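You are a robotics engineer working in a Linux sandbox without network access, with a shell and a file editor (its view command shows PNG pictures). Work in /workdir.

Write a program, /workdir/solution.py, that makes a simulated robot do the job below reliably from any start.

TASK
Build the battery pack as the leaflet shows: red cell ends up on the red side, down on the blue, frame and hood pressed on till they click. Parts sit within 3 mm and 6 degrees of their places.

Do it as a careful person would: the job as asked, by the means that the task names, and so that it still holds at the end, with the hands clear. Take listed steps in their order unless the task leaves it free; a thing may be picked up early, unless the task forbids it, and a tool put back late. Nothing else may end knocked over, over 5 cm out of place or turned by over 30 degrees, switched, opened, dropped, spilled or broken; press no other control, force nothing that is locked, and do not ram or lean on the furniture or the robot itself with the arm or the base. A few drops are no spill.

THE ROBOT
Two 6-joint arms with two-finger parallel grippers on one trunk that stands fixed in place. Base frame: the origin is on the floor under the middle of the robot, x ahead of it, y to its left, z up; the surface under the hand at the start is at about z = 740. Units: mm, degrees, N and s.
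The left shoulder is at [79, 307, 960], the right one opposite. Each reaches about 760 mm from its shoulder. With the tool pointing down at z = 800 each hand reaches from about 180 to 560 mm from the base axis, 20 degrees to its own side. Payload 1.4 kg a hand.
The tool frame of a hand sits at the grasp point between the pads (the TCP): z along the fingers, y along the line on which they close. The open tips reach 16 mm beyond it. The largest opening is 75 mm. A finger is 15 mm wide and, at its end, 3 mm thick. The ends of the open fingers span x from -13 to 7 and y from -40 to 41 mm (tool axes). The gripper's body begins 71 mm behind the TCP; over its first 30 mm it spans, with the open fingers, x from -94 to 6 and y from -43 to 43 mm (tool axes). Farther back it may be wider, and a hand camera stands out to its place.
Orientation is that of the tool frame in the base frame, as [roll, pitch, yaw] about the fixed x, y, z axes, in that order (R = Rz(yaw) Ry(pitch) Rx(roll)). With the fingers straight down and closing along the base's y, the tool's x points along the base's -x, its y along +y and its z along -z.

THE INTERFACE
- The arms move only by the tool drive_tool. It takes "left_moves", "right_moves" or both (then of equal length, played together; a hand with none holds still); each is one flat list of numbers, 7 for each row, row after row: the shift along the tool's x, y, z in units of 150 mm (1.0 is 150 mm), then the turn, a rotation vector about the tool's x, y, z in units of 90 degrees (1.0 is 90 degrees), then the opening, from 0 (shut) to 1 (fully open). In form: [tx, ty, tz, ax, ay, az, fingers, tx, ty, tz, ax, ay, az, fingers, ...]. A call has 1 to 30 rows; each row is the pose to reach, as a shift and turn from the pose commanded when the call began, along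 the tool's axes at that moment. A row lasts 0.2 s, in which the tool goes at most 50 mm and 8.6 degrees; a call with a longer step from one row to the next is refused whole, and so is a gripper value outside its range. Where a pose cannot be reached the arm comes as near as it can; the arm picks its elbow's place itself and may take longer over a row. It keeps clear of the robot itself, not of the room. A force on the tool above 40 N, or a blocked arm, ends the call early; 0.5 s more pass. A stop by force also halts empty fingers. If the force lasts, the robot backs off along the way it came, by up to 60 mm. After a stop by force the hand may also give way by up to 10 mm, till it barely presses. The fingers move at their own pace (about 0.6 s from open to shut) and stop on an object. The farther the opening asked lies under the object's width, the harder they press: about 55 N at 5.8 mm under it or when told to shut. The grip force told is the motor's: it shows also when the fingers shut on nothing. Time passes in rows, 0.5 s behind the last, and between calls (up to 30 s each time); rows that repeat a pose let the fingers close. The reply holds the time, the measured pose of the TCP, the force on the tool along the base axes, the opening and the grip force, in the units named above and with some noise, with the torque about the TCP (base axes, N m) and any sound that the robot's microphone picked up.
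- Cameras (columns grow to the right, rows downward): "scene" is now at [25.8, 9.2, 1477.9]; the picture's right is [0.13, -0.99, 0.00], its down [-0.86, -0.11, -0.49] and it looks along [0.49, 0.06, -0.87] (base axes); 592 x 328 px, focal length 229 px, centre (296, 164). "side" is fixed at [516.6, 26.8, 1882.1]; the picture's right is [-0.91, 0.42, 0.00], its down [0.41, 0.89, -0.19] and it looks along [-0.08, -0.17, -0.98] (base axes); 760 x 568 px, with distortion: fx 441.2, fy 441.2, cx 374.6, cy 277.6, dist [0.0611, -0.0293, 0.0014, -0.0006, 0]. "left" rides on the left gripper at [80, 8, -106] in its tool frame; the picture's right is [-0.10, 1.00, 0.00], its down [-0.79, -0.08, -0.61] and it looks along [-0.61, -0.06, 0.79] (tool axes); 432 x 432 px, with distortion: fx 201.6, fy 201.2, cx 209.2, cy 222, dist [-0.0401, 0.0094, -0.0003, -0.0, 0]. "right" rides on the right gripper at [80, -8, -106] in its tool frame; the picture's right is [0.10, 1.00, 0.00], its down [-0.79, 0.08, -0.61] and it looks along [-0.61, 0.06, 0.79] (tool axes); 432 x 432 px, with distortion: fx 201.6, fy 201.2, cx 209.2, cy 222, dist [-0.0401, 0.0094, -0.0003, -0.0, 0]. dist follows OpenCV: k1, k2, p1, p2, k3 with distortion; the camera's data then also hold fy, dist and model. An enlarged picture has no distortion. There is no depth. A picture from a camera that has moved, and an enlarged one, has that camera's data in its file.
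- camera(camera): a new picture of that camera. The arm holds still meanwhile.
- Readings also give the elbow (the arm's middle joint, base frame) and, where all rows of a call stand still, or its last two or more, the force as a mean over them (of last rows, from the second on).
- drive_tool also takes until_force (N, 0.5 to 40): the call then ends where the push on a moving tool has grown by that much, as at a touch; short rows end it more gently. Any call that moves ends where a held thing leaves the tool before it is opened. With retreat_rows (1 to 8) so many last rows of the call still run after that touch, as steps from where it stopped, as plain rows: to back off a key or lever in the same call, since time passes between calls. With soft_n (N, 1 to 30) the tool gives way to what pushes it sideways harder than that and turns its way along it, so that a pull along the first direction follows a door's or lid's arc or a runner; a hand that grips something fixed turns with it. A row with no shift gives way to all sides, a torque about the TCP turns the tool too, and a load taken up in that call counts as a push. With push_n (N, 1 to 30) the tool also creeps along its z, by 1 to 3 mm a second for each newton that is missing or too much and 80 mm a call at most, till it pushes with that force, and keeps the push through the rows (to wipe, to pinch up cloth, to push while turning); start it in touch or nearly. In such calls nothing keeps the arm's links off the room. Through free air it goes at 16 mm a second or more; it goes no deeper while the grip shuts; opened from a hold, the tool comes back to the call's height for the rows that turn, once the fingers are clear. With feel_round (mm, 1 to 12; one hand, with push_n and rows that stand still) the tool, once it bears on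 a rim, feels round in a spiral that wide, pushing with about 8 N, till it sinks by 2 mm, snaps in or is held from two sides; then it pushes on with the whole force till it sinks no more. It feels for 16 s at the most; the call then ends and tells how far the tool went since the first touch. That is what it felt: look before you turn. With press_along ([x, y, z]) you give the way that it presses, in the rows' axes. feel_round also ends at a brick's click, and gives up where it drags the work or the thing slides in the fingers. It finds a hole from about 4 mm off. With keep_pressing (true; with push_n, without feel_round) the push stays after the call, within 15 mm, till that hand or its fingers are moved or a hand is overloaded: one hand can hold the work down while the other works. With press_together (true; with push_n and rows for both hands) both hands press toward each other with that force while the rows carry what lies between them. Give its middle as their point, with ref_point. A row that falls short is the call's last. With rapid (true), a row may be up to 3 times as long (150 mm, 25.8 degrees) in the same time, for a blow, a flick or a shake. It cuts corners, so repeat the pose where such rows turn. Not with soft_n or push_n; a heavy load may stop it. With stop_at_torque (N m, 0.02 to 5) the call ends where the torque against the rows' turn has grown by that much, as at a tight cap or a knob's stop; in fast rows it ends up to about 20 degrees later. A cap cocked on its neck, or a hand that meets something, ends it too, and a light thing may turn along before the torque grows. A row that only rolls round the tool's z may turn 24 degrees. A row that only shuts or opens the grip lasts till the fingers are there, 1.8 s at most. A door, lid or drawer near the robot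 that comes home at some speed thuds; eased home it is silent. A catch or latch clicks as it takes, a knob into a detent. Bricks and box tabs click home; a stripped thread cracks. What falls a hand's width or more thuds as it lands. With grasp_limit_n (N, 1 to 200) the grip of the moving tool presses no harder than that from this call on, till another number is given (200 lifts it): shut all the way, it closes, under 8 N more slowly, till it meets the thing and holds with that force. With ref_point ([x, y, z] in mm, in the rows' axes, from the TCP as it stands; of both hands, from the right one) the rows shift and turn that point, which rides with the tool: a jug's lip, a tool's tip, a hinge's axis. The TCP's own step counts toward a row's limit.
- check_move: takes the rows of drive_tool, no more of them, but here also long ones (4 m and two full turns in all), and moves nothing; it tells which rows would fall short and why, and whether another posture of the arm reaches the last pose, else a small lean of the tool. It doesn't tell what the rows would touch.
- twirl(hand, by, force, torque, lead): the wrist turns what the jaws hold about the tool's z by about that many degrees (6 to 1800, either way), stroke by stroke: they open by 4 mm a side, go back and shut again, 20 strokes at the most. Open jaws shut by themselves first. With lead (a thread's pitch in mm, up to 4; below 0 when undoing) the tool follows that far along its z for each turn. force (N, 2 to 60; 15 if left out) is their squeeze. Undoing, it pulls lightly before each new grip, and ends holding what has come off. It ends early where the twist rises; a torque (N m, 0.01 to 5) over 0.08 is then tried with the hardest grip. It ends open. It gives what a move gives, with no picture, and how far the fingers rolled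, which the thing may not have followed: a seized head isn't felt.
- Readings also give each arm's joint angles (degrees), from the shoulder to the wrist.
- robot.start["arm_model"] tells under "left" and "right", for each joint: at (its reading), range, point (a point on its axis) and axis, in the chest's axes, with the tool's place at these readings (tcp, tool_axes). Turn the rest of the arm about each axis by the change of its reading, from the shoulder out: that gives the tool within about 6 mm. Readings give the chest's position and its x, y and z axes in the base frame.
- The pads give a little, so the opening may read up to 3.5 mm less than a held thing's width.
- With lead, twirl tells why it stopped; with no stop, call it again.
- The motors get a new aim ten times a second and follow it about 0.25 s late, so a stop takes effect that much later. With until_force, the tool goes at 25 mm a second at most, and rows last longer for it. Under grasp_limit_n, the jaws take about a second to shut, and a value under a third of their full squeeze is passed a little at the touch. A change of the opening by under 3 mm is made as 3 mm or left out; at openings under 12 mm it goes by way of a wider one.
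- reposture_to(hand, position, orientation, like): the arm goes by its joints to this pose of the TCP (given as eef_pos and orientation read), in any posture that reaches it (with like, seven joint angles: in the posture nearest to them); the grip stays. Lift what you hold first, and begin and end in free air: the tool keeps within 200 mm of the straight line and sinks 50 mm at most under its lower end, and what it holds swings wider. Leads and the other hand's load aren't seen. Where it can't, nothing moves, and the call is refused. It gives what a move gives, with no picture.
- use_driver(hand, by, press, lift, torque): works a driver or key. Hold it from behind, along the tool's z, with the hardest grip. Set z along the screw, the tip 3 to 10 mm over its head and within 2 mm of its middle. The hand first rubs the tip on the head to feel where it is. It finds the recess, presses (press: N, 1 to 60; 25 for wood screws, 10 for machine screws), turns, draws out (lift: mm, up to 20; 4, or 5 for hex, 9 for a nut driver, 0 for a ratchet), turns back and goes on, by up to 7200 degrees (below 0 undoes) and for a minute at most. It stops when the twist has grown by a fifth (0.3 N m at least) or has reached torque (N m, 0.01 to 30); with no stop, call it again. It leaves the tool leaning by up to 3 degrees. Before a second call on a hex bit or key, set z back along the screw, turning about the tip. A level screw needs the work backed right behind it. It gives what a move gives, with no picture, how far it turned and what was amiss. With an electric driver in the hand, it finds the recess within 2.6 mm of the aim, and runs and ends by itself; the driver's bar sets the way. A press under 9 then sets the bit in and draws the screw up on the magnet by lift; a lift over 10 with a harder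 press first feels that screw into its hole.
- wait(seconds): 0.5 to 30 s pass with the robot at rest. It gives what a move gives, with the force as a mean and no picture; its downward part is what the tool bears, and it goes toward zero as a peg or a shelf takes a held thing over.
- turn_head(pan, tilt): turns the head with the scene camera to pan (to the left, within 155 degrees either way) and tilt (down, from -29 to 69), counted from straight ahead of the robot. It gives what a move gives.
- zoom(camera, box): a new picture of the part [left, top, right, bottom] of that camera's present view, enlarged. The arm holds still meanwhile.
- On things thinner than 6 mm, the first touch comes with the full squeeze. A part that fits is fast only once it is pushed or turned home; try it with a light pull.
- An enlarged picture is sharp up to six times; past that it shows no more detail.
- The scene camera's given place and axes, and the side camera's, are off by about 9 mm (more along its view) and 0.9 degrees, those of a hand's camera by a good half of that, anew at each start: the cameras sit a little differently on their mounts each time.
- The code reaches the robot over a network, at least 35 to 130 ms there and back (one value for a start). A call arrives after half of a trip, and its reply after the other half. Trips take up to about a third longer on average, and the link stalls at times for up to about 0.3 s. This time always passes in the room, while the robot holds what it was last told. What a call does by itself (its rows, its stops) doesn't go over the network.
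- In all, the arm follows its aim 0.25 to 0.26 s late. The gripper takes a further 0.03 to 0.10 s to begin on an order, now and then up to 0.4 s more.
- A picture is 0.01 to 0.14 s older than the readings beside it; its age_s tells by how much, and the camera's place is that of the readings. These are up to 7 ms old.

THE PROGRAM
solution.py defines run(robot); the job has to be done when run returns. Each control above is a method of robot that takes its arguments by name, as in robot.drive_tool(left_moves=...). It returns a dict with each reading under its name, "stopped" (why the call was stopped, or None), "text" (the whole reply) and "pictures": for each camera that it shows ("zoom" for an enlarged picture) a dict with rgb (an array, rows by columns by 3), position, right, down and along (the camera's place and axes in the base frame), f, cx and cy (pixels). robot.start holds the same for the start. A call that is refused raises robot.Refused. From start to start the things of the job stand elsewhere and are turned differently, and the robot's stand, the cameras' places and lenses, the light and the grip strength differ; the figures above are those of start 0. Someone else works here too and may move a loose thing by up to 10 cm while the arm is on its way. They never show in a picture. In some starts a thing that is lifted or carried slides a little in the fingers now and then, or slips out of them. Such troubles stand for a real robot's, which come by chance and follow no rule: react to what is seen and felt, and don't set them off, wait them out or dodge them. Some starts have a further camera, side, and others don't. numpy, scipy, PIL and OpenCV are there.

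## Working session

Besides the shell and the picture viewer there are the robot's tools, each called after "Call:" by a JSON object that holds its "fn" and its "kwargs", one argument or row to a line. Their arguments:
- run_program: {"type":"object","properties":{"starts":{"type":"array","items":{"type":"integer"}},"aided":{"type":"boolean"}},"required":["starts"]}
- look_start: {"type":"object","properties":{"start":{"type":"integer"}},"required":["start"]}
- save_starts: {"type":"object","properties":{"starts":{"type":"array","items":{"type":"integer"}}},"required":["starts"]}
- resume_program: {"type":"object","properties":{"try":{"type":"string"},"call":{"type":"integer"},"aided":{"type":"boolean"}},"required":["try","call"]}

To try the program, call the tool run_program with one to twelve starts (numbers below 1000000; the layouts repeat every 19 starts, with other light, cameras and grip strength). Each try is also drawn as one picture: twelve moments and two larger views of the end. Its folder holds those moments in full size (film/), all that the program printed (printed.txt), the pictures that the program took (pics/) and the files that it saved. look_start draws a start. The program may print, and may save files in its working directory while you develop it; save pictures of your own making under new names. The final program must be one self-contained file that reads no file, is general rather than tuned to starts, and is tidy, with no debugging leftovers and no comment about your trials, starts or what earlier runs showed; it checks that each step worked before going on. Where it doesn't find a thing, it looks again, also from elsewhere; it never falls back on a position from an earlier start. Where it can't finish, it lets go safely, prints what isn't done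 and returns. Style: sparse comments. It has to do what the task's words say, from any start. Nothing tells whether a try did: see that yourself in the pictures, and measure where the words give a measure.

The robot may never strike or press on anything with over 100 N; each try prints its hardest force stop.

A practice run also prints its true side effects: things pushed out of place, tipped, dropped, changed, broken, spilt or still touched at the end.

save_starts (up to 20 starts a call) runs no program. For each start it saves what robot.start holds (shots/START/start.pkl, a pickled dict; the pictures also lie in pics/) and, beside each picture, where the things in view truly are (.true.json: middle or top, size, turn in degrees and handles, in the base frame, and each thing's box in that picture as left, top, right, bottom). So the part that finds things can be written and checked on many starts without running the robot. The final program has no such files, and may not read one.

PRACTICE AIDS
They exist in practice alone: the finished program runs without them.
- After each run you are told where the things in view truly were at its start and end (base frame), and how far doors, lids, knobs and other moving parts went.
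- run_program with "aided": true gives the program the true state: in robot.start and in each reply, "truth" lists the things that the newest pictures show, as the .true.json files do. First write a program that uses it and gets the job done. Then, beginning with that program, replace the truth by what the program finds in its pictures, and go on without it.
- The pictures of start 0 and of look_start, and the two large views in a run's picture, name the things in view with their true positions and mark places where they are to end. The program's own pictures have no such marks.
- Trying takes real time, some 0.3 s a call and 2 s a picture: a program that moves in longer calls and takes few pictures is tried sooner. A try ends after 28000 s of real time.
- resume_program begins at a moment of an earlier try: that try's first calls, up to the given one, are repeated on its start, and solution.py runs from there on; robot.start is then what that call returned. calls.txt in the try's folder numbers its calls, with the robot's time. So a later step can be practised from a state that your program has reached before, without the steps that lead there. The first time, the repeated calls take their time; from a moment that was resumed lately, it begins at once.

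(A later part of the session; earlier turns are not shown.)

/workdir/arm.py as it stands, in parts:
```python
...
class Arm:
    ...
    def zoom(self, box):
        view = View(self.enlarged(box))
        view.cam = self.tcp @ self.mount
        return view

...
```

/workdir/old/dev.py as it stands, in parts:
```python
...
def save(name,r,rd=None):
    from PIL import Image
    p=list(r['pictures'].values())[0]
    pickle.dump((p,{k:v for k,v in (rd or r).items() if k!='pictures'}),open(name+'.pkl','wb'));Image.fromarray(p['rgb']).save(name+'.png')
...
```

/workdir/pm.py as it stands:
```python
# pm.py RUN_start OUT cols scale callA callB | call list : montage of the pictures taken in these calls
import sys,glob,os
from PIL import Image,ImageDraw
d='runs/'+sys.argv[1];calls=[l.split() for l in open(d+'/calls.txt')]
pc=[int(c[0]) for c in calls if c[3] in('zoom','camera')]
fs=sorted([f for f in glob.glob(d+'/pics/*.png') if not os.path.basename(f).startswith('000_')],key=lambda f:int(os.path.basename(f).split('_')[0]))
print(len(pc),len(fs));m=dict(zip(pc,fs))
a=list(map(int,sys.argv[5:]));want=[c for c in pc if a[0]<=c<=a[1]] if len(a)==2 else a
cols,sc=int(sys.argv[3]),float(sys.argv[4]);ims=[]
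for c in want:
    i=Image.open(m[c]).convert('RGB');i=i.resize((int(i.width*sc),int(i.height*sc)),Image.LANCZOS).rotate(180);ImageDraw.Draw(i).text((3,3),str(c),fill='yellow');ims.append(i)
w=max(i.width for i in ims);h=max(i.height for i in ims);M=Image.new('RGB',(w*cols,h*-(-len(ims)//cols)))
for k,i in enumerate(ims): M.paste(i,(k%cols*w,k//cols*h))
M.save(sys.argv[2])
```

```bash
cd /workdir; python3 pm.py 060_start149 /tmp/a.png 4 .62 103 105 107 109 111 131 133 135 138 156 170 185; sed -n 425,560p runs/060_start145/calls.txt | awk '{printf "%s:%s:%s ",$1,$2,substr($4,1,1)}'
```

```text
223 223
425:793.9:z 426:795.4:d 427:795.5:z 428:798.1:d 429:798.2:z 430:799.9:d 431:800.1:z 432:802.6:d 433:802.7:z 434:804.4:d 435:804.5:z 436:808.2:d 437:808.3:z 438:810.0:d 439:810.1:z 440:811.8:d 441:811.9:z 442:813.7:d 443:817.5:d 444:821.9:d 445:823.5:d 446:827.1:d 447:830.1:d 448:831.0:r 449:836.6:d 450:838.4:d 451:839.5:t 452:839.6:c 453:839.7:z 454:839.8:z 455:839.9:z 456:840.0:z 457:840.1:z 458:840.2:z 459:840.3:z 460:840.4:z 461:872.2:d 462:872.3:z 463:873.3:z 464:879.6:d 465:879.7:z 466:881.3:d 467:881.4:z 468:883.7:d 469:883.8:z 470:886.1:d 471:886.2:z 472:887.9:d 473:888.0:z 474:889.7:d 475:891.3:d 476:893.1:d 477:896.1:d 478:902.9:d 479:906.1:d 480:907.2:t 481:907.3:c 482:907.4:z 483:907.5:z 484:907.6:z 485:907.7:z 486:907.8:z 487:907.9:z 488:908.0:z 489:908.1:z 490:940.0:d 491:940.1:z 492:941.1:z 493:946.3:d 494:946.4:z 495:950.0:d 496:950.1:z 497:951.8:d 498:951.9:z 499:954.2:d 500:954.3:z 501:956.0:d 502:956.1:z 503:957.9:d 504:957.9:z 505:959.7:d 506:966.3:d 507:971.1:d 508:974.5:d 509:981.3:d 510:984.7:d 511:985.8:t 512:985.9:c 513:986.0:z 514:986.1:z 515:986.2:z 516:986.3:z 517:986.4:z 518:986.5:z 519:986.6:z 520:986.7:z 521:1018.0:d 522:1018.1:z 523:1018.5:z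 524:1024.6:d 525:1024.7:z 526:1027.5:d 527:1027.6:z 528:1029.3:d 529:1029.4:z 530:1031.1:d 531:1031.2:z 532:1033.0:d 533:1033.0:z 534:1035.4:d 535:1035.5:z 536:1037.2:d 537:1043.8:d 538:1048.8:d 539:1052.2:d 540:1058.9:d 541:1061.7:d 542:1062.8:t 543:1062.9:c 544:1063.0:z 545:1063.1:z 546:1063.2:z 547:1063.3:z 548:1063.4:z 549:1063.5:z 550:1063.6:z 551:1063.7:z 552:1094.5:d 553:1094.6:z 554:1095.5:z 555:1099.5:d 556:1105.9:d 557:1107.0:t 558:1107.1:c 559:1107.2:z 560:1107.3:z 
```

View /tmp/a.png

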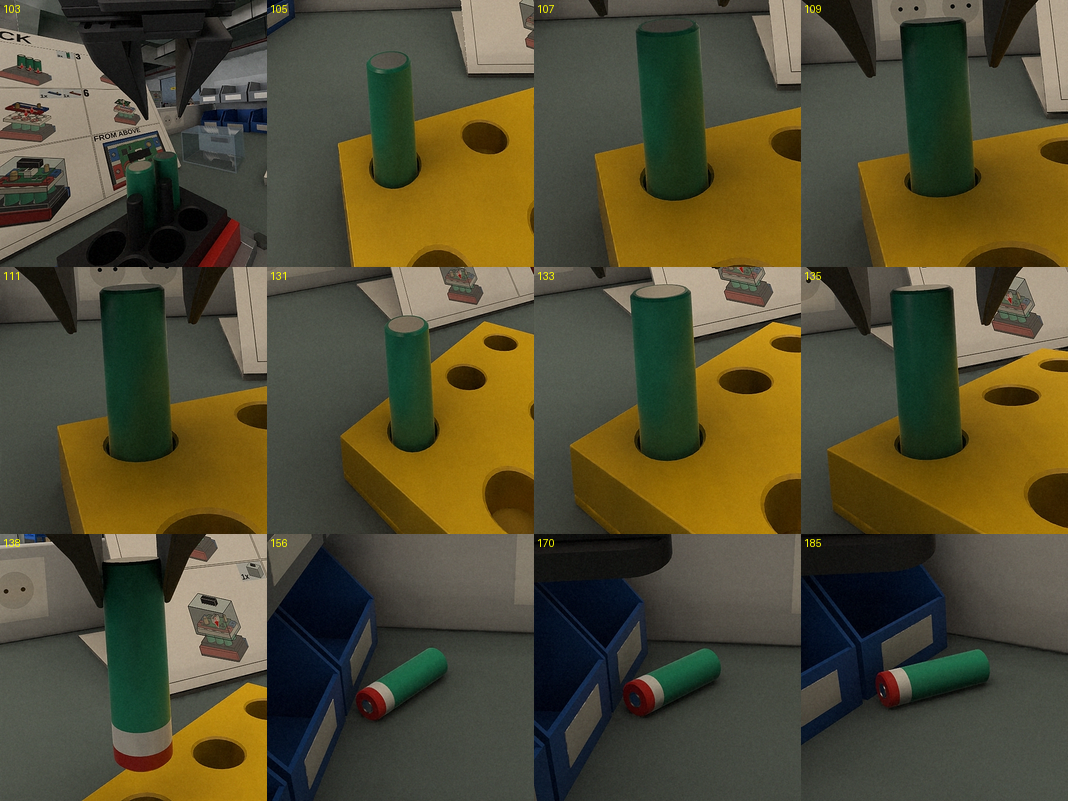

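```bash
cd /workdir; python3 pm.py 060_start145 /tmp/a.png 4 .62 427 429 431 433 435 437 439 441 462 465 469 473 491 494 500 504; python3 pm.py 060_start145 /tmp/b.png 4 .62 522 525 531 535 553 554 413 415 417 419 421 423
```

```text
387 387
387 387Traceback (most recent call last):
  File "/workdir/pm.py", line 11, in <module>
    i=Image.open(m[c]).convert('RGB');i=i.resize((int(i.width*sc),int(i.height*sc)),Image.LANCZOS).rotate(180);ImageDraw.Draw(i).text((3,3),str(c),fill='yellow');ims.append(i)
                 ~^^^
KeyError: 415
```

View /tmp/a.png

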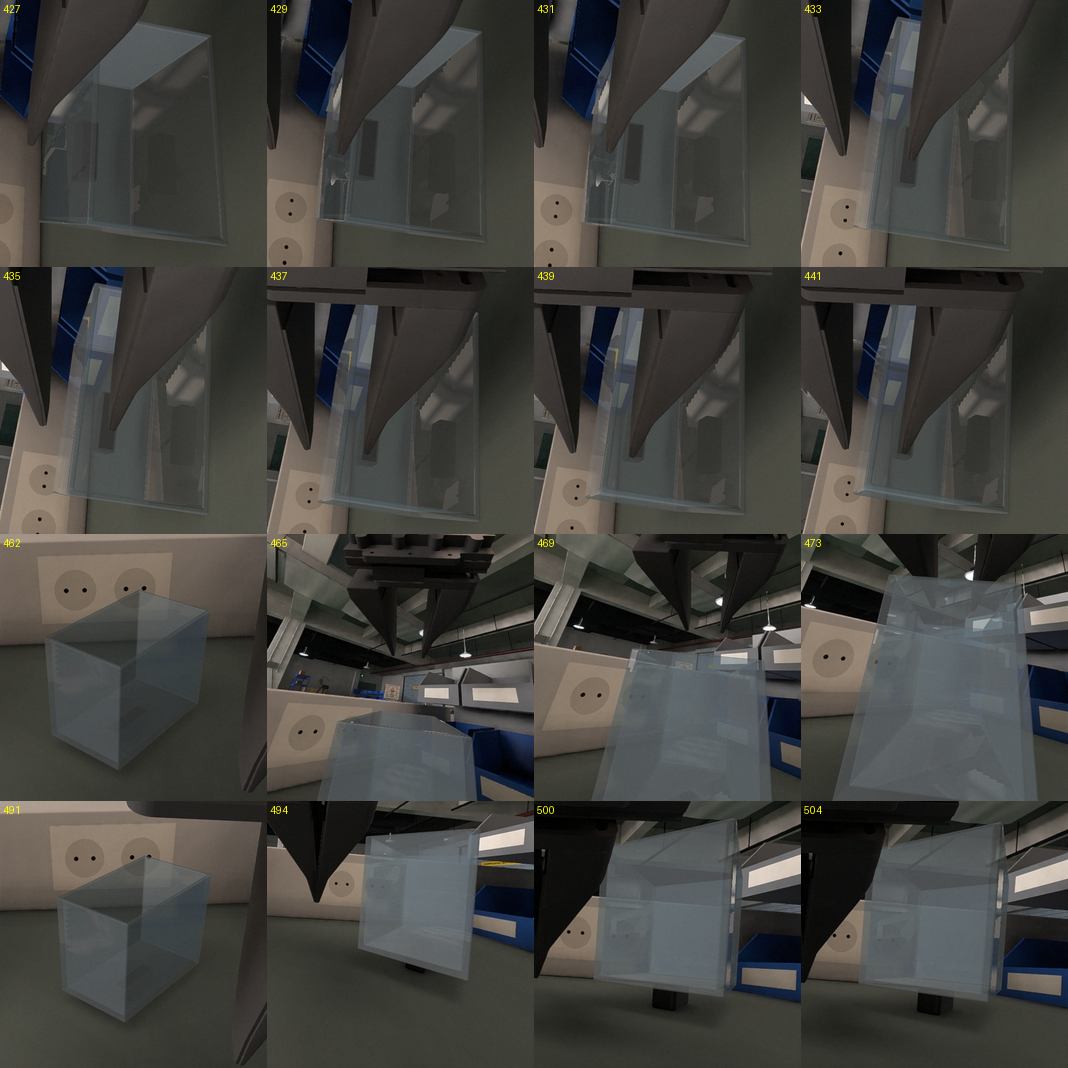

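```bash
cd /workdir; cat > solution.py <<'E'
import numpy as np
from PIL import Image
def run(robot):
    print(robot.start['text'])
    r=robot.camera(camera='right')['pictures']['right']
    Image.fromarray(r['rgb']).save('x0.png')
    robot.turn_head(pan=-30,tilt=45)
    r=robot.zoom(camera='scene',box=[216,100,376,228])['pictures']['zoom']
    Image.fromarray(r['rgb']).save('x1.png')
    try:
        r=robot.camera(camera='side')['pictures']['side']
        Image.fromarray(r['rgb']).save('x2.png')
    except Exception as e: print(e)
    r=robot.wait(seconds=3); print(r['text'])
    r=robot.camera(camera='right')['pictures']['right']
    Image.fromarray(r['rgb']).save('x3.png')
E
cat plan.py
```

```text
from survey import *  #dev

PAD = np.array([(7, 0, 3.3), (5.7, 0, 16.4), (-5.4, 0, 16.4), (-17.2, 0, 3.3)])
# Heights of a part's underside over the bench: clear of the pack, meeting its guides, let go.
HEIGHTS = dict(plus=(92, 43.7, 31), minus=(92, 43.7, 31), frame=(98, 84, 79), red=(104, 91, 84), blue=(104, 91, 84),
               board=(122, 112, 96), hood=(122, 84, 40))
LIFT = 45.
TOW_PAD = (-2, 0, 10)
TIPS = grid((-5.2, 5.3), (-2.9, 2.9), 16)
# Where a fingertip may bear on a part to draw it along, and how far it draws.
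RAKED = dict(frame=[(x, y, 12) for x, y in POCKETS], board=grid((-13, 13), (-24, 24), 3),
             **{kind: grid(0, (-40, -32, -20, -5, 10, 38), 8) for kind in BARS},
             **{kind: grid(0, 0, (12, 35, 58)) for kind in CELLS})
STROKE = 50.


def pinch(x, y, lowest, azimuth, tilt, level=6):
    """Tool pose whose pads reach down to lowest and, level mm above that, are centred on x, y."""
    corners = PAD @ tool(0, tilt).T
    z = corners[:, 2] - corners[:, 2].min() - level
    cuts = [corners[i - 1, 0] + (corners[i, 0] - corners[i - 1, 0]) * z[i - 1] / (z[i - 1] - z[i])
            for i in range(4) if z[i - 1] * z[i] <= 0]
    return pose(rz(azimuth), (x, y, lowest)) @ pose(tool(0, tilt), (-np.mean(cuts), 0, -corners[:, 2].min()))


def cheapest(choices):
    cost, choice = min(choices, key=lambda c: c[0], default=(np.inf, None))
    return choice if np.isfinite(cost) else None


class Hand:
    """Spheres that fill the gripper, its camera and the wrist."""

    def __init__(self, camera=pose(ry(-37.7) @ rz(90), (80, 0, -106))):
        rows = [(*p, 5.5, 0, 1) for p in apply(camera, grid((-6, 6), (-6, 6), (-18, 6)))]
        rows += [(*apply(camera, (0, 0, -6)), 12, 0, 1), (45, camera[1, 3], -106, 12, 0, 1)]
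        for z in (14.6, 10, 5, -2, -10, -20, -32, -45, -58):
            back, thick = finger_section(z)
            r = thick / 2
            for x in np.linspace(back + r, 6 - r, 2 + int((6 - back) / (thick + 6))):
                rows += [(x, k * r, z, r + max(0, -z) * .06, k, 8 if z > -5 else 2) for k in (-1, 1)]
        rows += [(x, y, z, 21, 0, 1) for x, y, z in grid((-78, -44, -10), (-28, 0, 28), (-76, -96))]
        rows += [(-44, 0, -130, 40, 0, 1), (-44, 0, -166, 45, 0, 1)]
        rows = np.array(rows, float)
        self.centres, self.radii, self.sides, self.gains = rows[:, :3], rows[:, 3], rows[:, 4], rows[:, 5]

    def spheres(self, Ts, widths):
        local = self.centres + np.multiply.outer(np.multiply.outer(widths, self.sides) / 2, (0, 1, 0))
        return local @ Ts[:, :3, :3].transpose(0, 2, 1) + Ts[:, None, :3, 3]


def hood_walls():
    s = Shape()
    for k in (-1, 1):
        s.box(-32.5, 32.5, 51.5 * k, 54 * k, 0, 83, '')
    s.box(-32.5, 32.5, -54, 54, 80.5, 83, '')
    return s


def robot_stand():
    s = Shape()
    s.box(-200, 195, -450, 450, 850, 905, '')
    s.rod(0, 0, 124, 0, 1600)
    for y in (-300, 300):
        s.rod(60, y, 70, 880, 1005)
    return Thing('wall', pose(), s)


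def tows():
    """Grips of a nearly level hand on a lying hood, one finger over the other: on its upper wall or on its handle."""
    rows = []
    for roll, a, _ in grid((-90, 90), range(-90, 91, 10), 0):
        spots = [((-30, y, 63.7), a, 80, 2.5, 26, 3) for y in (-25, 0, 25) if abs(a) < 75]
        spots += [((55.5, 14 * np.sign(a), 32.5), a + 180, 72, 10.6, 30, 6 + (80 - abs(a)) / 10)]
        for spot, azimuth, tilt, width, gap, cost in spots:
            R = tool(azimuth, tilt, roll)
            rows.append((inv(HOOD_LYING) @ pose(R, spot - R @ TOW_PAD), width, gap, cost, False))
    return rows


def tow_entry(T, gap):
    """The shift that takes the fingers of a tow grip clear of the hood, as seen from above."""
    hand = Hand()
    fingers = hand.spheres(T[None], [gap])[0]
    for out in range(0, 60, 2):
        entry = -20 * T[:3, 2] + (0, 0, out if T[2, 3] > 42 else -out)
        if (SHAPES['hood'].distance((fingers + entry) * (0, 1, 1)) - hand.radii)[hand.sides != 0].min() > 7:
            break
    return entry


def drooped(T):
    """A tow grip once the hood hangs in it, its walls flat on the pads."""
    axis = np.cross(T[:3, 1], (np.sign(T[0, 1]), 0, 0))
    pad = apply(T, TOW_PAD)
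    return shift(*pad) @ twist(np.r_[0, 0, 0, axis / DEG]) @ shift(*-pad) @ T


class Grips:
    """The ways to hold one kind of part. Those not marked final only serve to move it about the bench."""

    def __init__(self, kind):
        rows, tilts = [], range(-28, 60, 4)
        if kind in CELLS:
            rows = [(pinch(0, 0, 54, 0, t), 21, 38, abs(t - 40) / 12, True) for t in range(-40, 72, 4)]
            lying = inv(CELL_LYING)
            rows += [(lying @ pinch(x, 0, 3.5, a, t, 7), 21, 38, 4, False) for x in (0, 22) for a in (0, 180) for t in tilts[::2]]
            rows += [(lying @ pinch(0, 0, 4, a, 20, 6.5), 70, 75, 9, False) for a in (90, 270)]
        elif kind in BARS:
            width = 12 if kind == 'red' else 9
            rows = [(pinch(0, STUD, 11, a, t), width, 28, 0, True) for a in range(0, 360, 10) for t in tilts]
            rows += [(pinch(0, STUD, 13, a, t), width, 28, 4, False) for a in (0, 180) for t in (*range(-60, -28, 4), 60, 64, 68)]
            rows += [(inv(rest) @ pinch(0, y, 8, a, t), 8, 26, 4, False) for rest in BAR_FALLEN.values() for y in (-30, -5)
                     for a in (90, 270) for t in tilts[::2]]
            rows += [(pinch(0, y, 2, a, t, 3.5), 20, 38, 4 + 8 * (abs(y) > 45), False) for y in (-47, -43, -5, 43, 47)
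                     for a in (90, 270) for t in [*range(-28, 44, 4), *range(44, 61, 2)]]
        elif kind == 'board':
            rows = [(pinch(0, 0, 6, a, t), 13.6, 25, 0, a == 0) for a in (0, 180) for t in range(-28, 60, 2)]
            rows += [(pinch(0, 0, 6, a, t), 21.8, 36, 0, False) for a in (90, 270) for t in tilts]
        elif kind == 'frame':
            rows = [(pinch(x, 44, 13.5, a, t, 3.5), 4, 14, 0, True) for x in (-13, 13) for a in range(0, 360, 15) for t in tilts]
            rows += [(pinch(0, y, 2, 90, t), 57, 74, abs(y) / 20, False) for y in (-38, 0) for t in tilts]
        elif kind == 'hood':
            rows = [(pinch(0, 0, z, 0, t, 5), 44, 60, z - 85.5, t > 0) for t in range(-62, 104, 3) for z in (85.5, 89)]
            rows += [(pinch(0, 0, 86, 90, t, 5), 10.6, 28, 6, False) for t in range(-60, 104, 8)]
        towing = tows() if kind == 'hood' else []
        self.T, self.width, self.gap, self.cost, self.final = (np.array(column) for column in zip(*rows, *towing))
        self.tow = np.arange(len(self.T)) >= len(rows)
        self.entry = np.array([(0, 0, 7 * (kind == 'hood'))] * len(rows) + [tow_entry(row[0], row[2]) for row in towing], float)
        hand = Hand()
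        P = hand.spheres(self.T, self.gap)
        room = np.where(hand.gains < 8, SHAPES[kind].distance(P), 99)
        room = np.where(np.outer(self.tow, hand.sides != 0), hood_walls().distance(P) - 2, room - 8 * self.tow[:, None])
        self.cost = np.where((room - hand.radii).min(1) > 0, self.cost, np.inf)


GRIPS = {kind: Grips(kind) for kind in NAMES}


class Hop:
    """One carry: the arm takes a part at source by grip number index and sets it down at target."""

    def __init__(self, arm, kind, index, source, target, final, cost):
        self.arm, self.source, self.target, self.final, self.cost = arm, source, target, final, cost
        grips = GRIPS[kind]
        self.grip, self.width, self.gap = grips.T[index], grips.width[index], grips.gap[index]
        self.entry, self.tow = grips.entry[index], grips.tow[index]


class Planner:
    """Knows what stands where, and finds grips and ways that keep clear of it."""

    def __init__(self):
        self.arms, self.walls, self.hands, self.loose, self.placed = [], [], [], [], []
        self.base, self.bench, self.stand, self.daring = None, None, robot_stand(), 0

    def obstacles(self, skip=None):
        return ([(t, 0) for t in [self.base] + self.placed if t is not skip] + [(t, 6) for t in self.walls + self.hands] +
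                [(t, 3 if t.rough is None else 6) for t in self.loose if t is not skip])

    def room(self, P, radii, gains, skip=None):
        """Least gap between each set of spheres and the bench with all that is on it."""
        least = ((P[..., 2] - TABLE - radii) * gains).min(-1)
        close, gaps = P[..., 0] < 300, np.full(P.shape[:-1], 200.)
        gaps[close] = self.stand.shape.distance(P[close])
        least = np.minimum(least, (gaps - radii - 6).min(-1))
        for thing, margin in self.obstacles(skip):
            near = norm(P - thing.centre) < norm(np.ptp(thing.shape.bounds(), axis=0)) / 2 + radii + 52
            gaps = np.full(near.shape, 200.)
            gaps[near] = thing.shape.distance(apply(inv(thing.T), P[near]))
            least = np.minimum(least, ((gaps - radii - margin) * (1 if margin else gains)).min(-1))
        return least

    def clearance(self, arm, Ts, widths, skip=None, gains=True):
        P = np.concatenate([arm.hand.spheres(Ts, widths), links(arm.foot, ik(arm.foot, Ts)[0])], 1)
        gains = np.r_[arm.hand.gains, np.ones(len(LINK_RADII))] if gains else 1
        return self.room(P, np.r_[arm.hand.radii, LINK_RADII], gains, skip)

    @staticmethod
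    def crowding(room):
        return np.where(room > 0, 20 / (np.clip(room, 0, 20) + 2), np.inf)

    def strain(self, arm, Ts, lift):
        """What it costs the arm to stand at each pose and to rise from it; infinite where it can't."""
        cost = 0
        for up in (0, lift):
            q, room = arm.reach(shift(0, 0, up) @ Ts)
            cost = np.maximum(cost, np.where(room > 6 - self.daring, 40 / np.maximum(room - 3, 1), np.inf) +
                              (q[..., 4] / 45) ** 2 + (q[..., 5] / 110) ** 4)
        for T in arm.shunned:
            cost = cost + 6 * (norm(Ts[..., :3, 3] - T[:3, 3]) < 70) * ((Ts[..., :3, :3] * T[:3, :3]).sum((-1, -2)) > 2.9)
        return cost

    def costs(self, arm, kind, poses, lift, skip=None, subset=True, check=True, gap=None):
        """Cost of each grip at each pose."""
        grips = GRIPS[kind]
        index = np.flatnonzero(subset & np.isfinite(grips.cost))
        Ts, tow = poses[:, None] @ grips.T[index], grips.tow[index]
        inward = (Ts[..., :2, 2] * (Ts[..., :2, 3] - arm.foot[:2])).sum(-1) < 250
        slant = np.where(tow, 1 + poses[:, None, 2, 0] + inward, np.abs(Ts[..., 2, 1]))
        level, cost = slant < .2 + self.daring / 15, np.full(slant.shape, np.inf)
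        stops = [Ts]
        if kind == 'hood':
            stops.append(Ts.copy())
            stops[1][..., :3, 3] += grips.entry[index] @ poses[:, :3, :3].transpose(0, 2, 1)
        cost[level] = np.max([self.strain(arm, stop[level], lift) for stop in stops], 0) + 10 * slant[level]
        ok = np.isfinite(cost)
        if check and ok.any():
            widths = np.broadcast_to((grips.gap if gap is None else grips.width + gap)[index], ok.shape)[ok]
            rooms = [self.clearance(arm, shift(0, 0, up) @ stop[ok], widths, skip) for up in (0, lift) for stop in stops]
            cost[ok] += self.crowding(np.min(rooms, 0))
        out = np.full((len(poses), len(grips.T)), np.inf)
        out[:, index] = cost
        return out

    def takes(self, thing, T):
        """For each arm and grip: the cost of taking the thing at T, and the equivalent pose that gives it."""
        poses = T @ symmetries(thing.kind)
        cost = np.array([self.costs(arm, thing.kind, poses, LIFT, thing) for arm in self.arms]) + GRIPS[thing.kind].cost
        return cost.min(1), poses[cost.argmin(1)]

    def seatings(self, thing, seat):
        """For each arm and grip: the cost of seating the thing, and its pose when it is let go."""
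        hover, _, release = HEIGHTS[thing.kind]
        poses, extra = self.base.T @ shift(0, 0, release - seat[2, 3]) @ seat @ symmetries(thing.kind), 0
        if thing.kind == 'board':
            poses, extra = np.array([poses[0] @ pose(ry(-a)) for a in (0, 4, 8)]), np.array([[0], [3], [8]])
        cost = np.array([self.costs(arm, thing.kind, poses, hover - release, thing, GRIPS[thing.kind].final, gap=8)
                         for arm in self.arms]) + extra
        return cost.min(1), poses[cost.argmin(1)]

    def on_bench(self, points):
        return all(cv2.pointPolygonTest(self.bench, (float(x), float(y)), False) > 0 for x, y, _ in points)

    def free_spots(self, thing, radius):
        spots = grid(range(250, 600, 25), range(-500, 501, 25), TABLE + 11)
        around = spots[:, None] + circle(0, 0, radius + 40, [0], 8)
        on_bench = np.array([self.on_bench(ring) for ring in around])
        room = np.min([other.shape.distance(apply(inv(other.T), spots)) for other, _ in self.obstacles(thing)], 0)
        spots, room = spots[on_bench & (room > radius + 22)], room[on_bench & (room > radius + 22)]
        chosen = []
        for spot in spots[np.argsort(-room)]:
            if all(norm(spot - other) > 45 for other in chosen):
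                chosen.append(spot)
        return np.array(chosen).reshape(-1, 3)[:, :2]

    def rests(self, thing):
        """Poses in which the thing could be set down on free parts of the bench."""
        kind, radius = thing.kind, norm(np.ptp(thing.shape.bounds(), axis=0)[:2]) / 2
        if kind in CELLS:
            upright = spread_out(self.free_spots(thing, 20), [0], UPRIGHT)
            lying = spread_out(self.free_spots(thing, 38)[:30], range(0, 360, 30), CELL_LYING)
            return np.r_[upright, lying] if lean(thing.T) > 30 else upright
        spots = self.free_spots(thing, radius + 15 * (kind == 'hood'))
        upright = spread_out(spots, range(0, 360 // len(symmetries(kind)), 15), UPRIGHT)
        if kind in BARS and lean(thing.T) > 60:
            return np.r_[upright, spread_out(spots, range(0, 360, 15), BAR_FALLEN[np.sign(thing.T[2, 0])])]
        return np.r_[upright, spread_out(spots, range(0, 360, 15), HOOD_LYING)] if kind == 'hood' else upright

    def at_rests(self, thing, rests, known, check=False):
        """For each rest: the least total cost over the known arms and grips, with that arm, grip and pose."""
        turns = symmetries(thing.kind)
        poses = (rests[:, None] @ turns).reshape(-1, 4, 4)
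        if len(poses) > 800:
            halves = (self.at_rests(thing, half, known, check) for half in np.array_split(rests, 2))
            return [np.concatenate(column) for column in zip(*halves)]
        total = []
        for arm, cost in zip(self.arms, known):
            subset = np.zeros(len(cost), bool)
            usable = np.flatnonzero(np.isfinite(cost))
            subset[usable[np.argsort(cost[usable])[:120]][::1 + min(len(usable), 120) // 41]] = True
            total.append(self.costs(arm, thing.kind, poses, LIFT, thing, subset, check).astype(np.float32)
                         .reshape(len(rests), len(turns), -1) + cost.astype(np.float32))
        total = np.stack(total, 1)
        arm, turn, index = np.unravel_index(total.reshape(len(rests), -1).argmin(1), total.shape[1:])
        return total.min((1, 2, 3)), arm, index, rests @ turns[turn]

    def plan(self, thing, seat, depth=2):
        """The first carry of the cheapest way to bring the thing to its seat, or None."""
        return self.plan_from(thing, thing.T, self.seatings(thing, seat), None, depth)

    def plan_from(self, thing, T, seatings, rests, depth):
        (take, sources), (put, targets), best = self.takes(thing, T), seatings, None
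        if np.isinf(take).all() or np.isinf(put).all():
            return None
        a, i = np.unravel_index((take + put).argmin(), take.shape)
        if np.isfinite(take[a, i] + put[a, i]):
            best = Hop(self.arms[a], thing.kind, i, sources[a, i], targets[a, i], True, take[a, i] + put[a, i])
        if depth == 0 or best and best.cost < take.min() + put.min() + 14:
            return best
        rests = self.rests(thing) if rests is None else rests
        if not len(rests):
            return best
        first = self.at_rests(thing, rests, take)[0] + norm(rests[:, :2, 3] - T[:2, 3]) / 300
        total = first + self.at_rests(thing, rests, put)[0]
        for chosen in np.split(np.argsort(total)[:150], (10, 40)):
            chosen = chosen[np.isfinite(total[chosen])]
            if len(chosen):
                down, arms, indices, poses = self.at_rests(thing, rests[chosen], take, True)
                cost = down + self.at_rests(thing, rests[chosen], put, True)[0] + 10
                k = cost.argmin()
                if cost[k] < (best.cost if best else np.inf):
                    return Hop(self.arms[arms[k]], thing.kind, indices[k], sources[arms[k], indices[k]], poses[k], False, cost[k])
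        if best or depth == 1:
            return best
        reachable = np.flatnonzero(np.isfinite(first))
        for k in reachable[np.argsort(first[reachable])][::max(1, len(reachable) // 40)][:12]:
            down, (a,), (i,), (target,) = self.at_rests(thing, rests[[k]], take, True)
            onward = np.isfinite(down[0]) and self.plan_from(thing, target, seatings, rests, 1)
            if onward:
                return Hop(self.arms[a], thing.kind, i, sources[a, i], target, False, down[0] + onward.cost + 10)
        return None

    def way_down(self, arm):
        """A pose on the bench at which the arm can put down what it holds; failing that, where it took it."""
        thing = arm.held
        poses = (self.rests(thing)[:, None] @ symmetries(thing.kind)).reshape(-1, 4, 4)
        for arm.hold in () if arm.hop.tow else (arm.hold, arm.hop.grip):
            Ts = poses @ arm.hold
            cost = self.strain(arm, Ts, LIFT) + 5 * np.abs(Ts[:, 2, 1]) + norm(poses[:, :2, 3] - (430, 130 * arm.side)) / 60
            cost += 30 * (poses[:, 2, 2] < .5) * (thing.kind in CELLS)
            for k in np.argsort(cost)[:min(300, np.isfinite(cost).sum())]:
                if self.clearance(arm, Ts[[k]], np.array([arm.width + 14]), thing)[0] > 3:
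                    return poses[k]
        return arm.hop.source

    def fingertips(self, thing, spot, azimuths, width):
        """The arm and pose that best set both fingertips down about a spot, with the cost of it."""
        tilts = np.tile(np.arange(0, 72, 2), len(azimuths))
        Ts = np.array([pinch(*spot, a, t, .1) for a, t in zip(np.repeat(azimuths, 36), tilts)])
        best = (np.inf, None, None)
        for arm in self.arms:
            cost = self.strain(arm, Ts, 25) + tilts / 8
            ok = np.isfinite(cost)
            if ok.any():
                room = self.clearance(arm, shift(0, 0, 2) @ Ts[ok], np.full(ok.sum(), width), thing)
                cost[ok] += self.crowding(room)
            best = min(best, (cost.min() + norm(arm.tcp[:3, 3] - spot) / 100, arm, Ts[cost.argmin()]), key=lambda c: c[0])
        return best

    def drawing(self, thing, arm, way, turns):
        """The cost, and the arm, pose and stroke, with which a fingertip bears on a part and draws it this way."""
        spots = apply(thing.T, RAKED[thing.kind]) + (0, 0, 10.5 * (thing.kind in CELLS))
        hands = [tool(arm.azimuth(thing.centre) + swing, tilt, roll) for swing, roll, tilt in turns]
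        Ts = np.array([pose(R, spot - R @ TIPS[(TIPS @ R[2]).argmin()]) for spot in spots for R in hands])
        cost = 2 * self.strain(arm, Ts, 25) + self.strain(arm, shift(*way) @ Ts, 0)
        cost += Ts[:, :3, 3] @ way / STROKE / 10 + np.tile(np.abs(turns[:, 2]), len(spots)) / 8
        ok = np.isfinite(cost)
        if ok.any():
            shut = np.zeros(ok.sum())
            room = np.min([self.clearance(arm, shift(*way * k) @ Ts[ok], shut, thing) for k in (0, .5, 1)], 0)
            own = thing.shape.distance(apply(inv(thing.T) @ shift(0, 0, 3), arm.hand.spheres(Ts[ok], shut))) - arm.hand.radii
            cost[ok] += np.where(own.min(1) < 0, np.inf, self.crowding(room))
        return cost.min(), (arm, Ts[cost.argmin()], way)

    def raking(self, thing):
        """Rolled, the hand reaches farther: the stroke that draws a flat part nearer, or None."""
        arm = self.arms[int(thing.centre[1] < 0)]
        way = rz(arm.azimuth(thing.centre)) @ (-STROKE, 0, 0)
        return cheapest([self.drawing(thing, arm, way, grid((-24, 0, 24), (-60, -45, 45, 60), range(54, 67, 4)))])

    def pushing(self, thing, end, way, runs):
        """The cost, and the arm, pose and stroke, of a push with the shut fingertips that runs this way to its end."""
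        strokes = []
        for arm in self.arms:
            choices = grid(arm.azimuth(end) + np.arange(-60, 61, 20), range(-18, 60, 6), 0)
            ends = np.array([pinch(*end, azimuth, tilt, .1) for azimuth, tilt, _ in choices])
            for run in runs:
                Ts, cost = shift(*way * -run) @ ends, self.strain(arm, ends, 40) + run / 50 + np.abs(choices[:, 1]) / 10
                cost += self.strain(arm, Ts, 40)
                ok = np.isfinite(cost)
                if ok.any():
                    first, last = Ts[ok], ends[ok]
                    stops = [(first, None), (shift(0, 0, 40) @ first, None), ((first + last) / 2, thing), (last, thing)]
                    room = np.min([self.clearance(arm, stop, np.zeros(ok.sum()), skip, False) for stop, skip in stops], 0)
                    cost[ok] += 3 * self.crowding(room - 2)
                strokes.append((cost.min(), (arm, Ts[cost.argmin()], way * run)))
        return min(strokes, key=lambda c: c[0])

    def toppling(self, hood):
        """The stroke that pushes a hood from its handle or its end onto its side, or None."""
        across = hood.T[:3, 0] * (1, 1, 0) / norm(hood.T[:2, 0])
        middle = np.r_[apply(hood.T, (0, 0, 41.5))[:2], TABLE + 85]
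        return cheapest(self.pushing(hood, middle + across * k * 30, across * k, (70, 90, 110))
                        for k in (1, -1) if k * hood.T[2, 0] < .2)

    def prospect(self, thing, move):
        """How ill a part would lie for a grip after this slide; infinite if it would run into something."""
        points, crowd = apply(thing.T, thing.shape.filling()), [other for other, _ in self.obstacles(thing)]
        firm = [other for other in crowd if other not in self.loose or other.kind not in FLAT]

        def gap(T, things):
            return min(other.shape.distance(apply(inv(other.T) @ T, points)).min() for other in things)
        if gap(move, firm) < min(gap(pose(), firm), 0) or not self.on_bench(apply(move, points)):
            return np.inf
        cost = 2 * min(self.takes(thing, move @ thing.T)[0].min(), 30) - min(gap(move, crowd), 30) / 2
        return cost + norm(np.abs(apply(move, thing.centre)[:2]) - (430, 250)) / 10

    def shoving(self, thing):
        """The stroke, a push from the side or a draw from above, that slides a part toward a good grip, or None."""
        size = np.sqrt(apply(thing.T, thing.shape.filling())[:, :2].var(0).sum())
        low, strokes = max(underside(thing.kind, thing.T), TABLE), []
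        for angle, side, _ in grid(range(0, 360, 30), (-.7, 0, .7), 0):
            way, line = rz(angle) @ (1, 0, 0), grid(range(-90, 1, 3), side * size, (5, 15, 25, 35)) @ rz(angle).T
            line += np.r_[thing.centre[:2], low]
            touch = line[thing.shape.distance(apply(inv(thing.T), line)) < 4]
            if len(touch):
                end = np.r_[(touch[0] + way * STROKE)[:2], low + (20 if thing.kind == 'hood' else 3.5)]
                tries = [self.pushing(thing, end, way, STROKE + np.array([10, 25, 45]))]
                if side == 0 and (thing.kind in CELLS or thing.kind in FLAT and lean(thing.T) < 15):
                    turns = grid((-60, -30, 0, 30, 60), (-60, -45, 0, 45, 60), (-54, -40, 40, 54, 62))
                    tries += [self.drawing(thing, arm, way * STROKE, turns) for arm in self.arms]
                cost, stroke = min(tries, key=lambda c: c[0])
                if np.isfinite(cost):
                    slide, turn = STROKE / (1 + side ** 2) * way, -STROKE * side / (1 + side ** 2) / size / DEG
                    move = shift(*thing.centre + slide) @ pose(rz(turn)) @ shift(*-thing.centre)
                    strokes.append((cost + self.prospect(thing, move), stroke))
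        return cheapest(strokes)

    def overlook(self, arm, point, swing=0, tilt=15, roll=0):
        """A pose from which the arm's camera looks down at a point from the robot's side, or None."""
        choices = grid((40, 30, 22, 52, 70, 90, 110), range(230, 480, 20), (0, -20, 20))
        Ts = np.array([pose(R, point - rz(azimuth) @ ry(rise) @ (distance, 0, 0) - R @ arm.mount[:3, 3])
                       for rise, distance, more in choices for azimuth in [arm.azimuth(point) + swing + more]
                       for R in [tool(azimuth, tilt - max(rise - 45, 0), roll)]])
        cost = self.strain(arm, Ts, 0) + np.abs(choices - (40, 230, 0)) @ (.4, .02, .2)
        return self.roomy(arm, Ts, cost, 35)

    def roomy(self, arm, Ts, cost, room):
        """The cheapest of these poses that leaves so much room around the open hand, or None."""
        ok = np.isfinite(cost)
        if ok.any():
            cost[ok] += np.where(self.clearance(arm, Ts[ok], np.full(ok.sum(), 75.), gains=False) > room, 0, np.inf)
        return cheapest(zip(cost, Ts))

    def vantage(self, arm, point):
        """A pose from which this arm's camera watches a point of the pack from its own side."""
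        choices = grid(range(25, 90, 10), range(270, 480, 30), range(0, 50, 8))
        Ts = np.array([pose(R, point - rz(-arm.side * azimuth) @ ry(62 - tilt * .7) @ (distance, 0, 0) - R @ arm.mount[:3, 3])
                       for azimuth, distance, tilt in choices for R in [tool(-arm.side * azimuth, tilt)]])
        cost = self.strain(arm, Ts, 0) + choices[:, 1] / 25 + np.abs(choices[:, 0] - 70) / 12 + np.abs(choices[:, 2] - 34) / 6
        return self.roomy(arm, Ts, cost, 45)

    def path(self, arm, goal):
        """Postures that lead the arm and its load through free air to the goal."""
        start, width = arm.tcp, max(arm.width, arm.opening)
        load = apply(inv(arm.hold), arm.held.shape.filling()) if arm.held else []

        def raised(T, up, back):
            inward = arm.foot[:2] - T[:2, 3]
            return shift(*inward * back / norm(inward), up) @ T

        def sweep(*corners):
            qs = np.array([ik(arm.foot, T)[0] for T in corners])
            legs = [np.linspace(a, b, 2 + int(np.abs(b - a).max() / 1.5)) for a, b in zip(qs, qs[1:])]
            return np.vstack([leg[1:] for leg in legs])
        steps = ((0, 0), (25, 0), (55, 5), (55, 45), (100, 40), (150, 90), (200, 160))
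        ways = [(raised(start, *a), raised(goal, *b)) for _, a, b in
                sorted((sum(a) + sum(b), a, b) for a in steps for b in steps)]
        home = fk(arm.foot, np.array([0, -5, 85, 55, 0, 0.]))
        ways += [(a, home, b) for a, b in ways[::4]]
        best = (-np.inf, None)
        for way in ways:
            if min(arm.reach(T)[1] for T in way) < min(3, arm.reach(start)[1]):
                continue
            qs = sweep(start, *way, goal)
            Ts = np.array([start] + [fk(arm.foot, q) for q in qs])
            room = self.clearance(arm, Ts, np.full(len(Ts), width), arm.held, False)
            if len(load):
                room = np.minimum(room, self.room(load @ Ts[:, :3, :3].transpose(0, 2, 1) + Ts[:, None, :3, 3], 0, 1, arm.held))
            need = np.minimum(room[0] + .3 * norm(Ts[:, :3, 3] - start[:3, 3]), room[-1] + .3 * norm(Ts[:, :3, 3] - goal[:3, 3]))
            spare = (room - np.minimum(need - 1, 20)).min()
            if spare >= 0:
                return qs
            best = max(best, (spare, qs), key=lambda c: c[0])
        return best[1]
```

Call:
{"fn": "resume_program", "kwargs": {
  "try": "060_start145",
  "call": 443
}}

```text
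start 145: the program ran to its end; ended at 824 s after 6 calls; force stops 0; side effects: tp hood is still touched; picture: runs/061_start145/film.png
truly, at the start (base frame, mm): green pack cell middle [563.0, 60.0, 775.0], turned 19.0 degrees; green pack cell middle [483.0, -40.0, 775.0], turned 91.0 degrees; green pack cell middle [500.0, 65.0, 775.0], turned 178.0 degrees; green pack cell middle [484.0, 221.0, 779.0], turned -105.0 degrees; green pack cell middle [449.0, 282.0, 779.0], turned -105.0 degrees; green pack cell middle [510.0, 317.0, 779.0], turned -105.0 degrees; red bus bar middle [419.0, -493.0, 754.0], turned 51.0 degrees; blue bus bar middle [369.0, -95.0, 754.0], turned -14.0 degrees; green circuit board middle [398.0, -294.0, 749.0], turned 60.0 degrees; white spacer frame middle [552.0, -215.0, 749.0], turned 150.0 degrees; clear pack hood middle [642.0, -390.0, 773.0], turned 73.0 degrees; yellow cell holder middle [473.0, 275.0, 751.0], turned -105.0 degrees; thing middle [521.0, 565.0, 778.0], turned -90.0 degrees; pack base middle [580.0, -40.0, 781.0], turned -90.0 degrees; thing middle [627.0, 565.0, 778.0], turned -90.0 degrees
truly, at the end (base frame, mm): green pack cell middle [567.0, -40.0, 789.0], turned 12.0 degrees; green pack cell middle [567.0, -66.0, 789.0], turned 80.0 degrees; green pack cell middle [567.0, -14.0, 789.0], turned 170.0 degrees; green pack cell middle [593.0, -66.0, 789.0], turned -146.0 degrees; green pack cell middle [593.0, -14.0, 789.0], turned -134.0 degrees; green pack cell middle [593.0, -40.0, 789.0], turned -146.0 degrees; red bus bar middle [566.0, -40.0, 838.0], turned -90.0 degrees; blue bus bar middle [592.0, -40.0, 838.0], turned -90.0 degrees; green circuit board middle [579.0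, -40.0, 842.0], turned -90.0 degrees; white spacer frame middle [580.0, -40.0, 822.0], turned 90.0 degrees; clear pack hood middle [640.0, -391.0, 824.0], turned 73.0 degrees; thing middle [627.0, -645.0, 779.0], turned -90.0 degrees; thing middle [519.0, -645.0, 779.0], turned -90.0 degrees; pack base middle [580.0, -40.0, 781.0], turned -90.0 degrees; thing middle [733.0, -645.0, 778.0], turned -90.0 degrees; battery pack leaflet middle [766.0, -34.0, 873.0], turned -87.0 degrees
time_s: 817.5
left_eef_pos: [83.3, 581.0, 1137.8]
left_orientation: [178.3, 34.6, -98.0]
left_ft_force: [1.1, 0.9, 0.0]
left_ft_torque: [0.02, 0.01, 0.01]
left_width: 74.9
left_finger_force: 0.0
left_joint angles: [-84.9, -10.5, 0.0, 80.3, 75.5, 90.1, -2.3]
left_elbow: [57.9, 272.0, 1219.9]
right_eef_pos: [612.8, -355.0, 851.4]
right_orientation: [99.4, -0.3, 94.6]
right_ft_force: [0.5, -0.1, -2.9]
right_ft_torque: [0.08, 0.04, 0.0]
right_width: 2.6
right_finger_force: 50.0
right_joint angles: [-15.9, 52.7, 0.0, 116.3, -69.0, 69.7, 86.8]
right_elbow: [280.9, -362.9, 1120.0]
right joints allow a turn about the tool's z of: [30.0, -200.0]
chest position: [0.1, -0.0, 959.9]
chest axes: [[1.0, 0.0, 0.0], [0.0, 1.0, 0.0], [0.0, 0.0, 1.0]]
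head pan, tilt: [0.0, 55.1]
time_s: 823.4
left_eef_pos: [83.2, 581.0, 1137.9]
left_orientation: [178.3, 34.6, -97.9]
left_ft_force: [-0.1, 1.5, 0.5]
left_mean force: [0.1, 0.29, 0.05]
left_ft_torque: [0.01, 0.02, -0.02]
left_width: 74.9
left_finger_force: 0.0
left_joint angles: [-84.9, -10.5, 0.0, 80.3, 75.5, 90.1, -2.3]
left_elbow: [57.9, 272.0, 1219.9]
right_eef_pos: [612.7, -355.0, 851.6]
right_orientation: [99.4, -0.3, 94.6]
right_ft_force: [0.2, 0.3, -2.4]
right_mean force: [0.78, -0.12, -2.38]
right_ft_torque: [0.08, 0.04, -0.01]
right_width: 2.6
right_finger_force: 50.1
right_joint angles: [-15.9, 52.6, 0.0, 116.3, -69.0, 69.7, 86.8]
right_elbow: [280.9, -362.9, 1120.0]
chest position: [0.1, -0.0, 959.9]
chest axes: [[1.0, 0.0, 0.0], [0.0, 1.0, 0.0], [0.0, 0.0, 1.0]]
head pan, tilt: [-30.1, 45.0]
```

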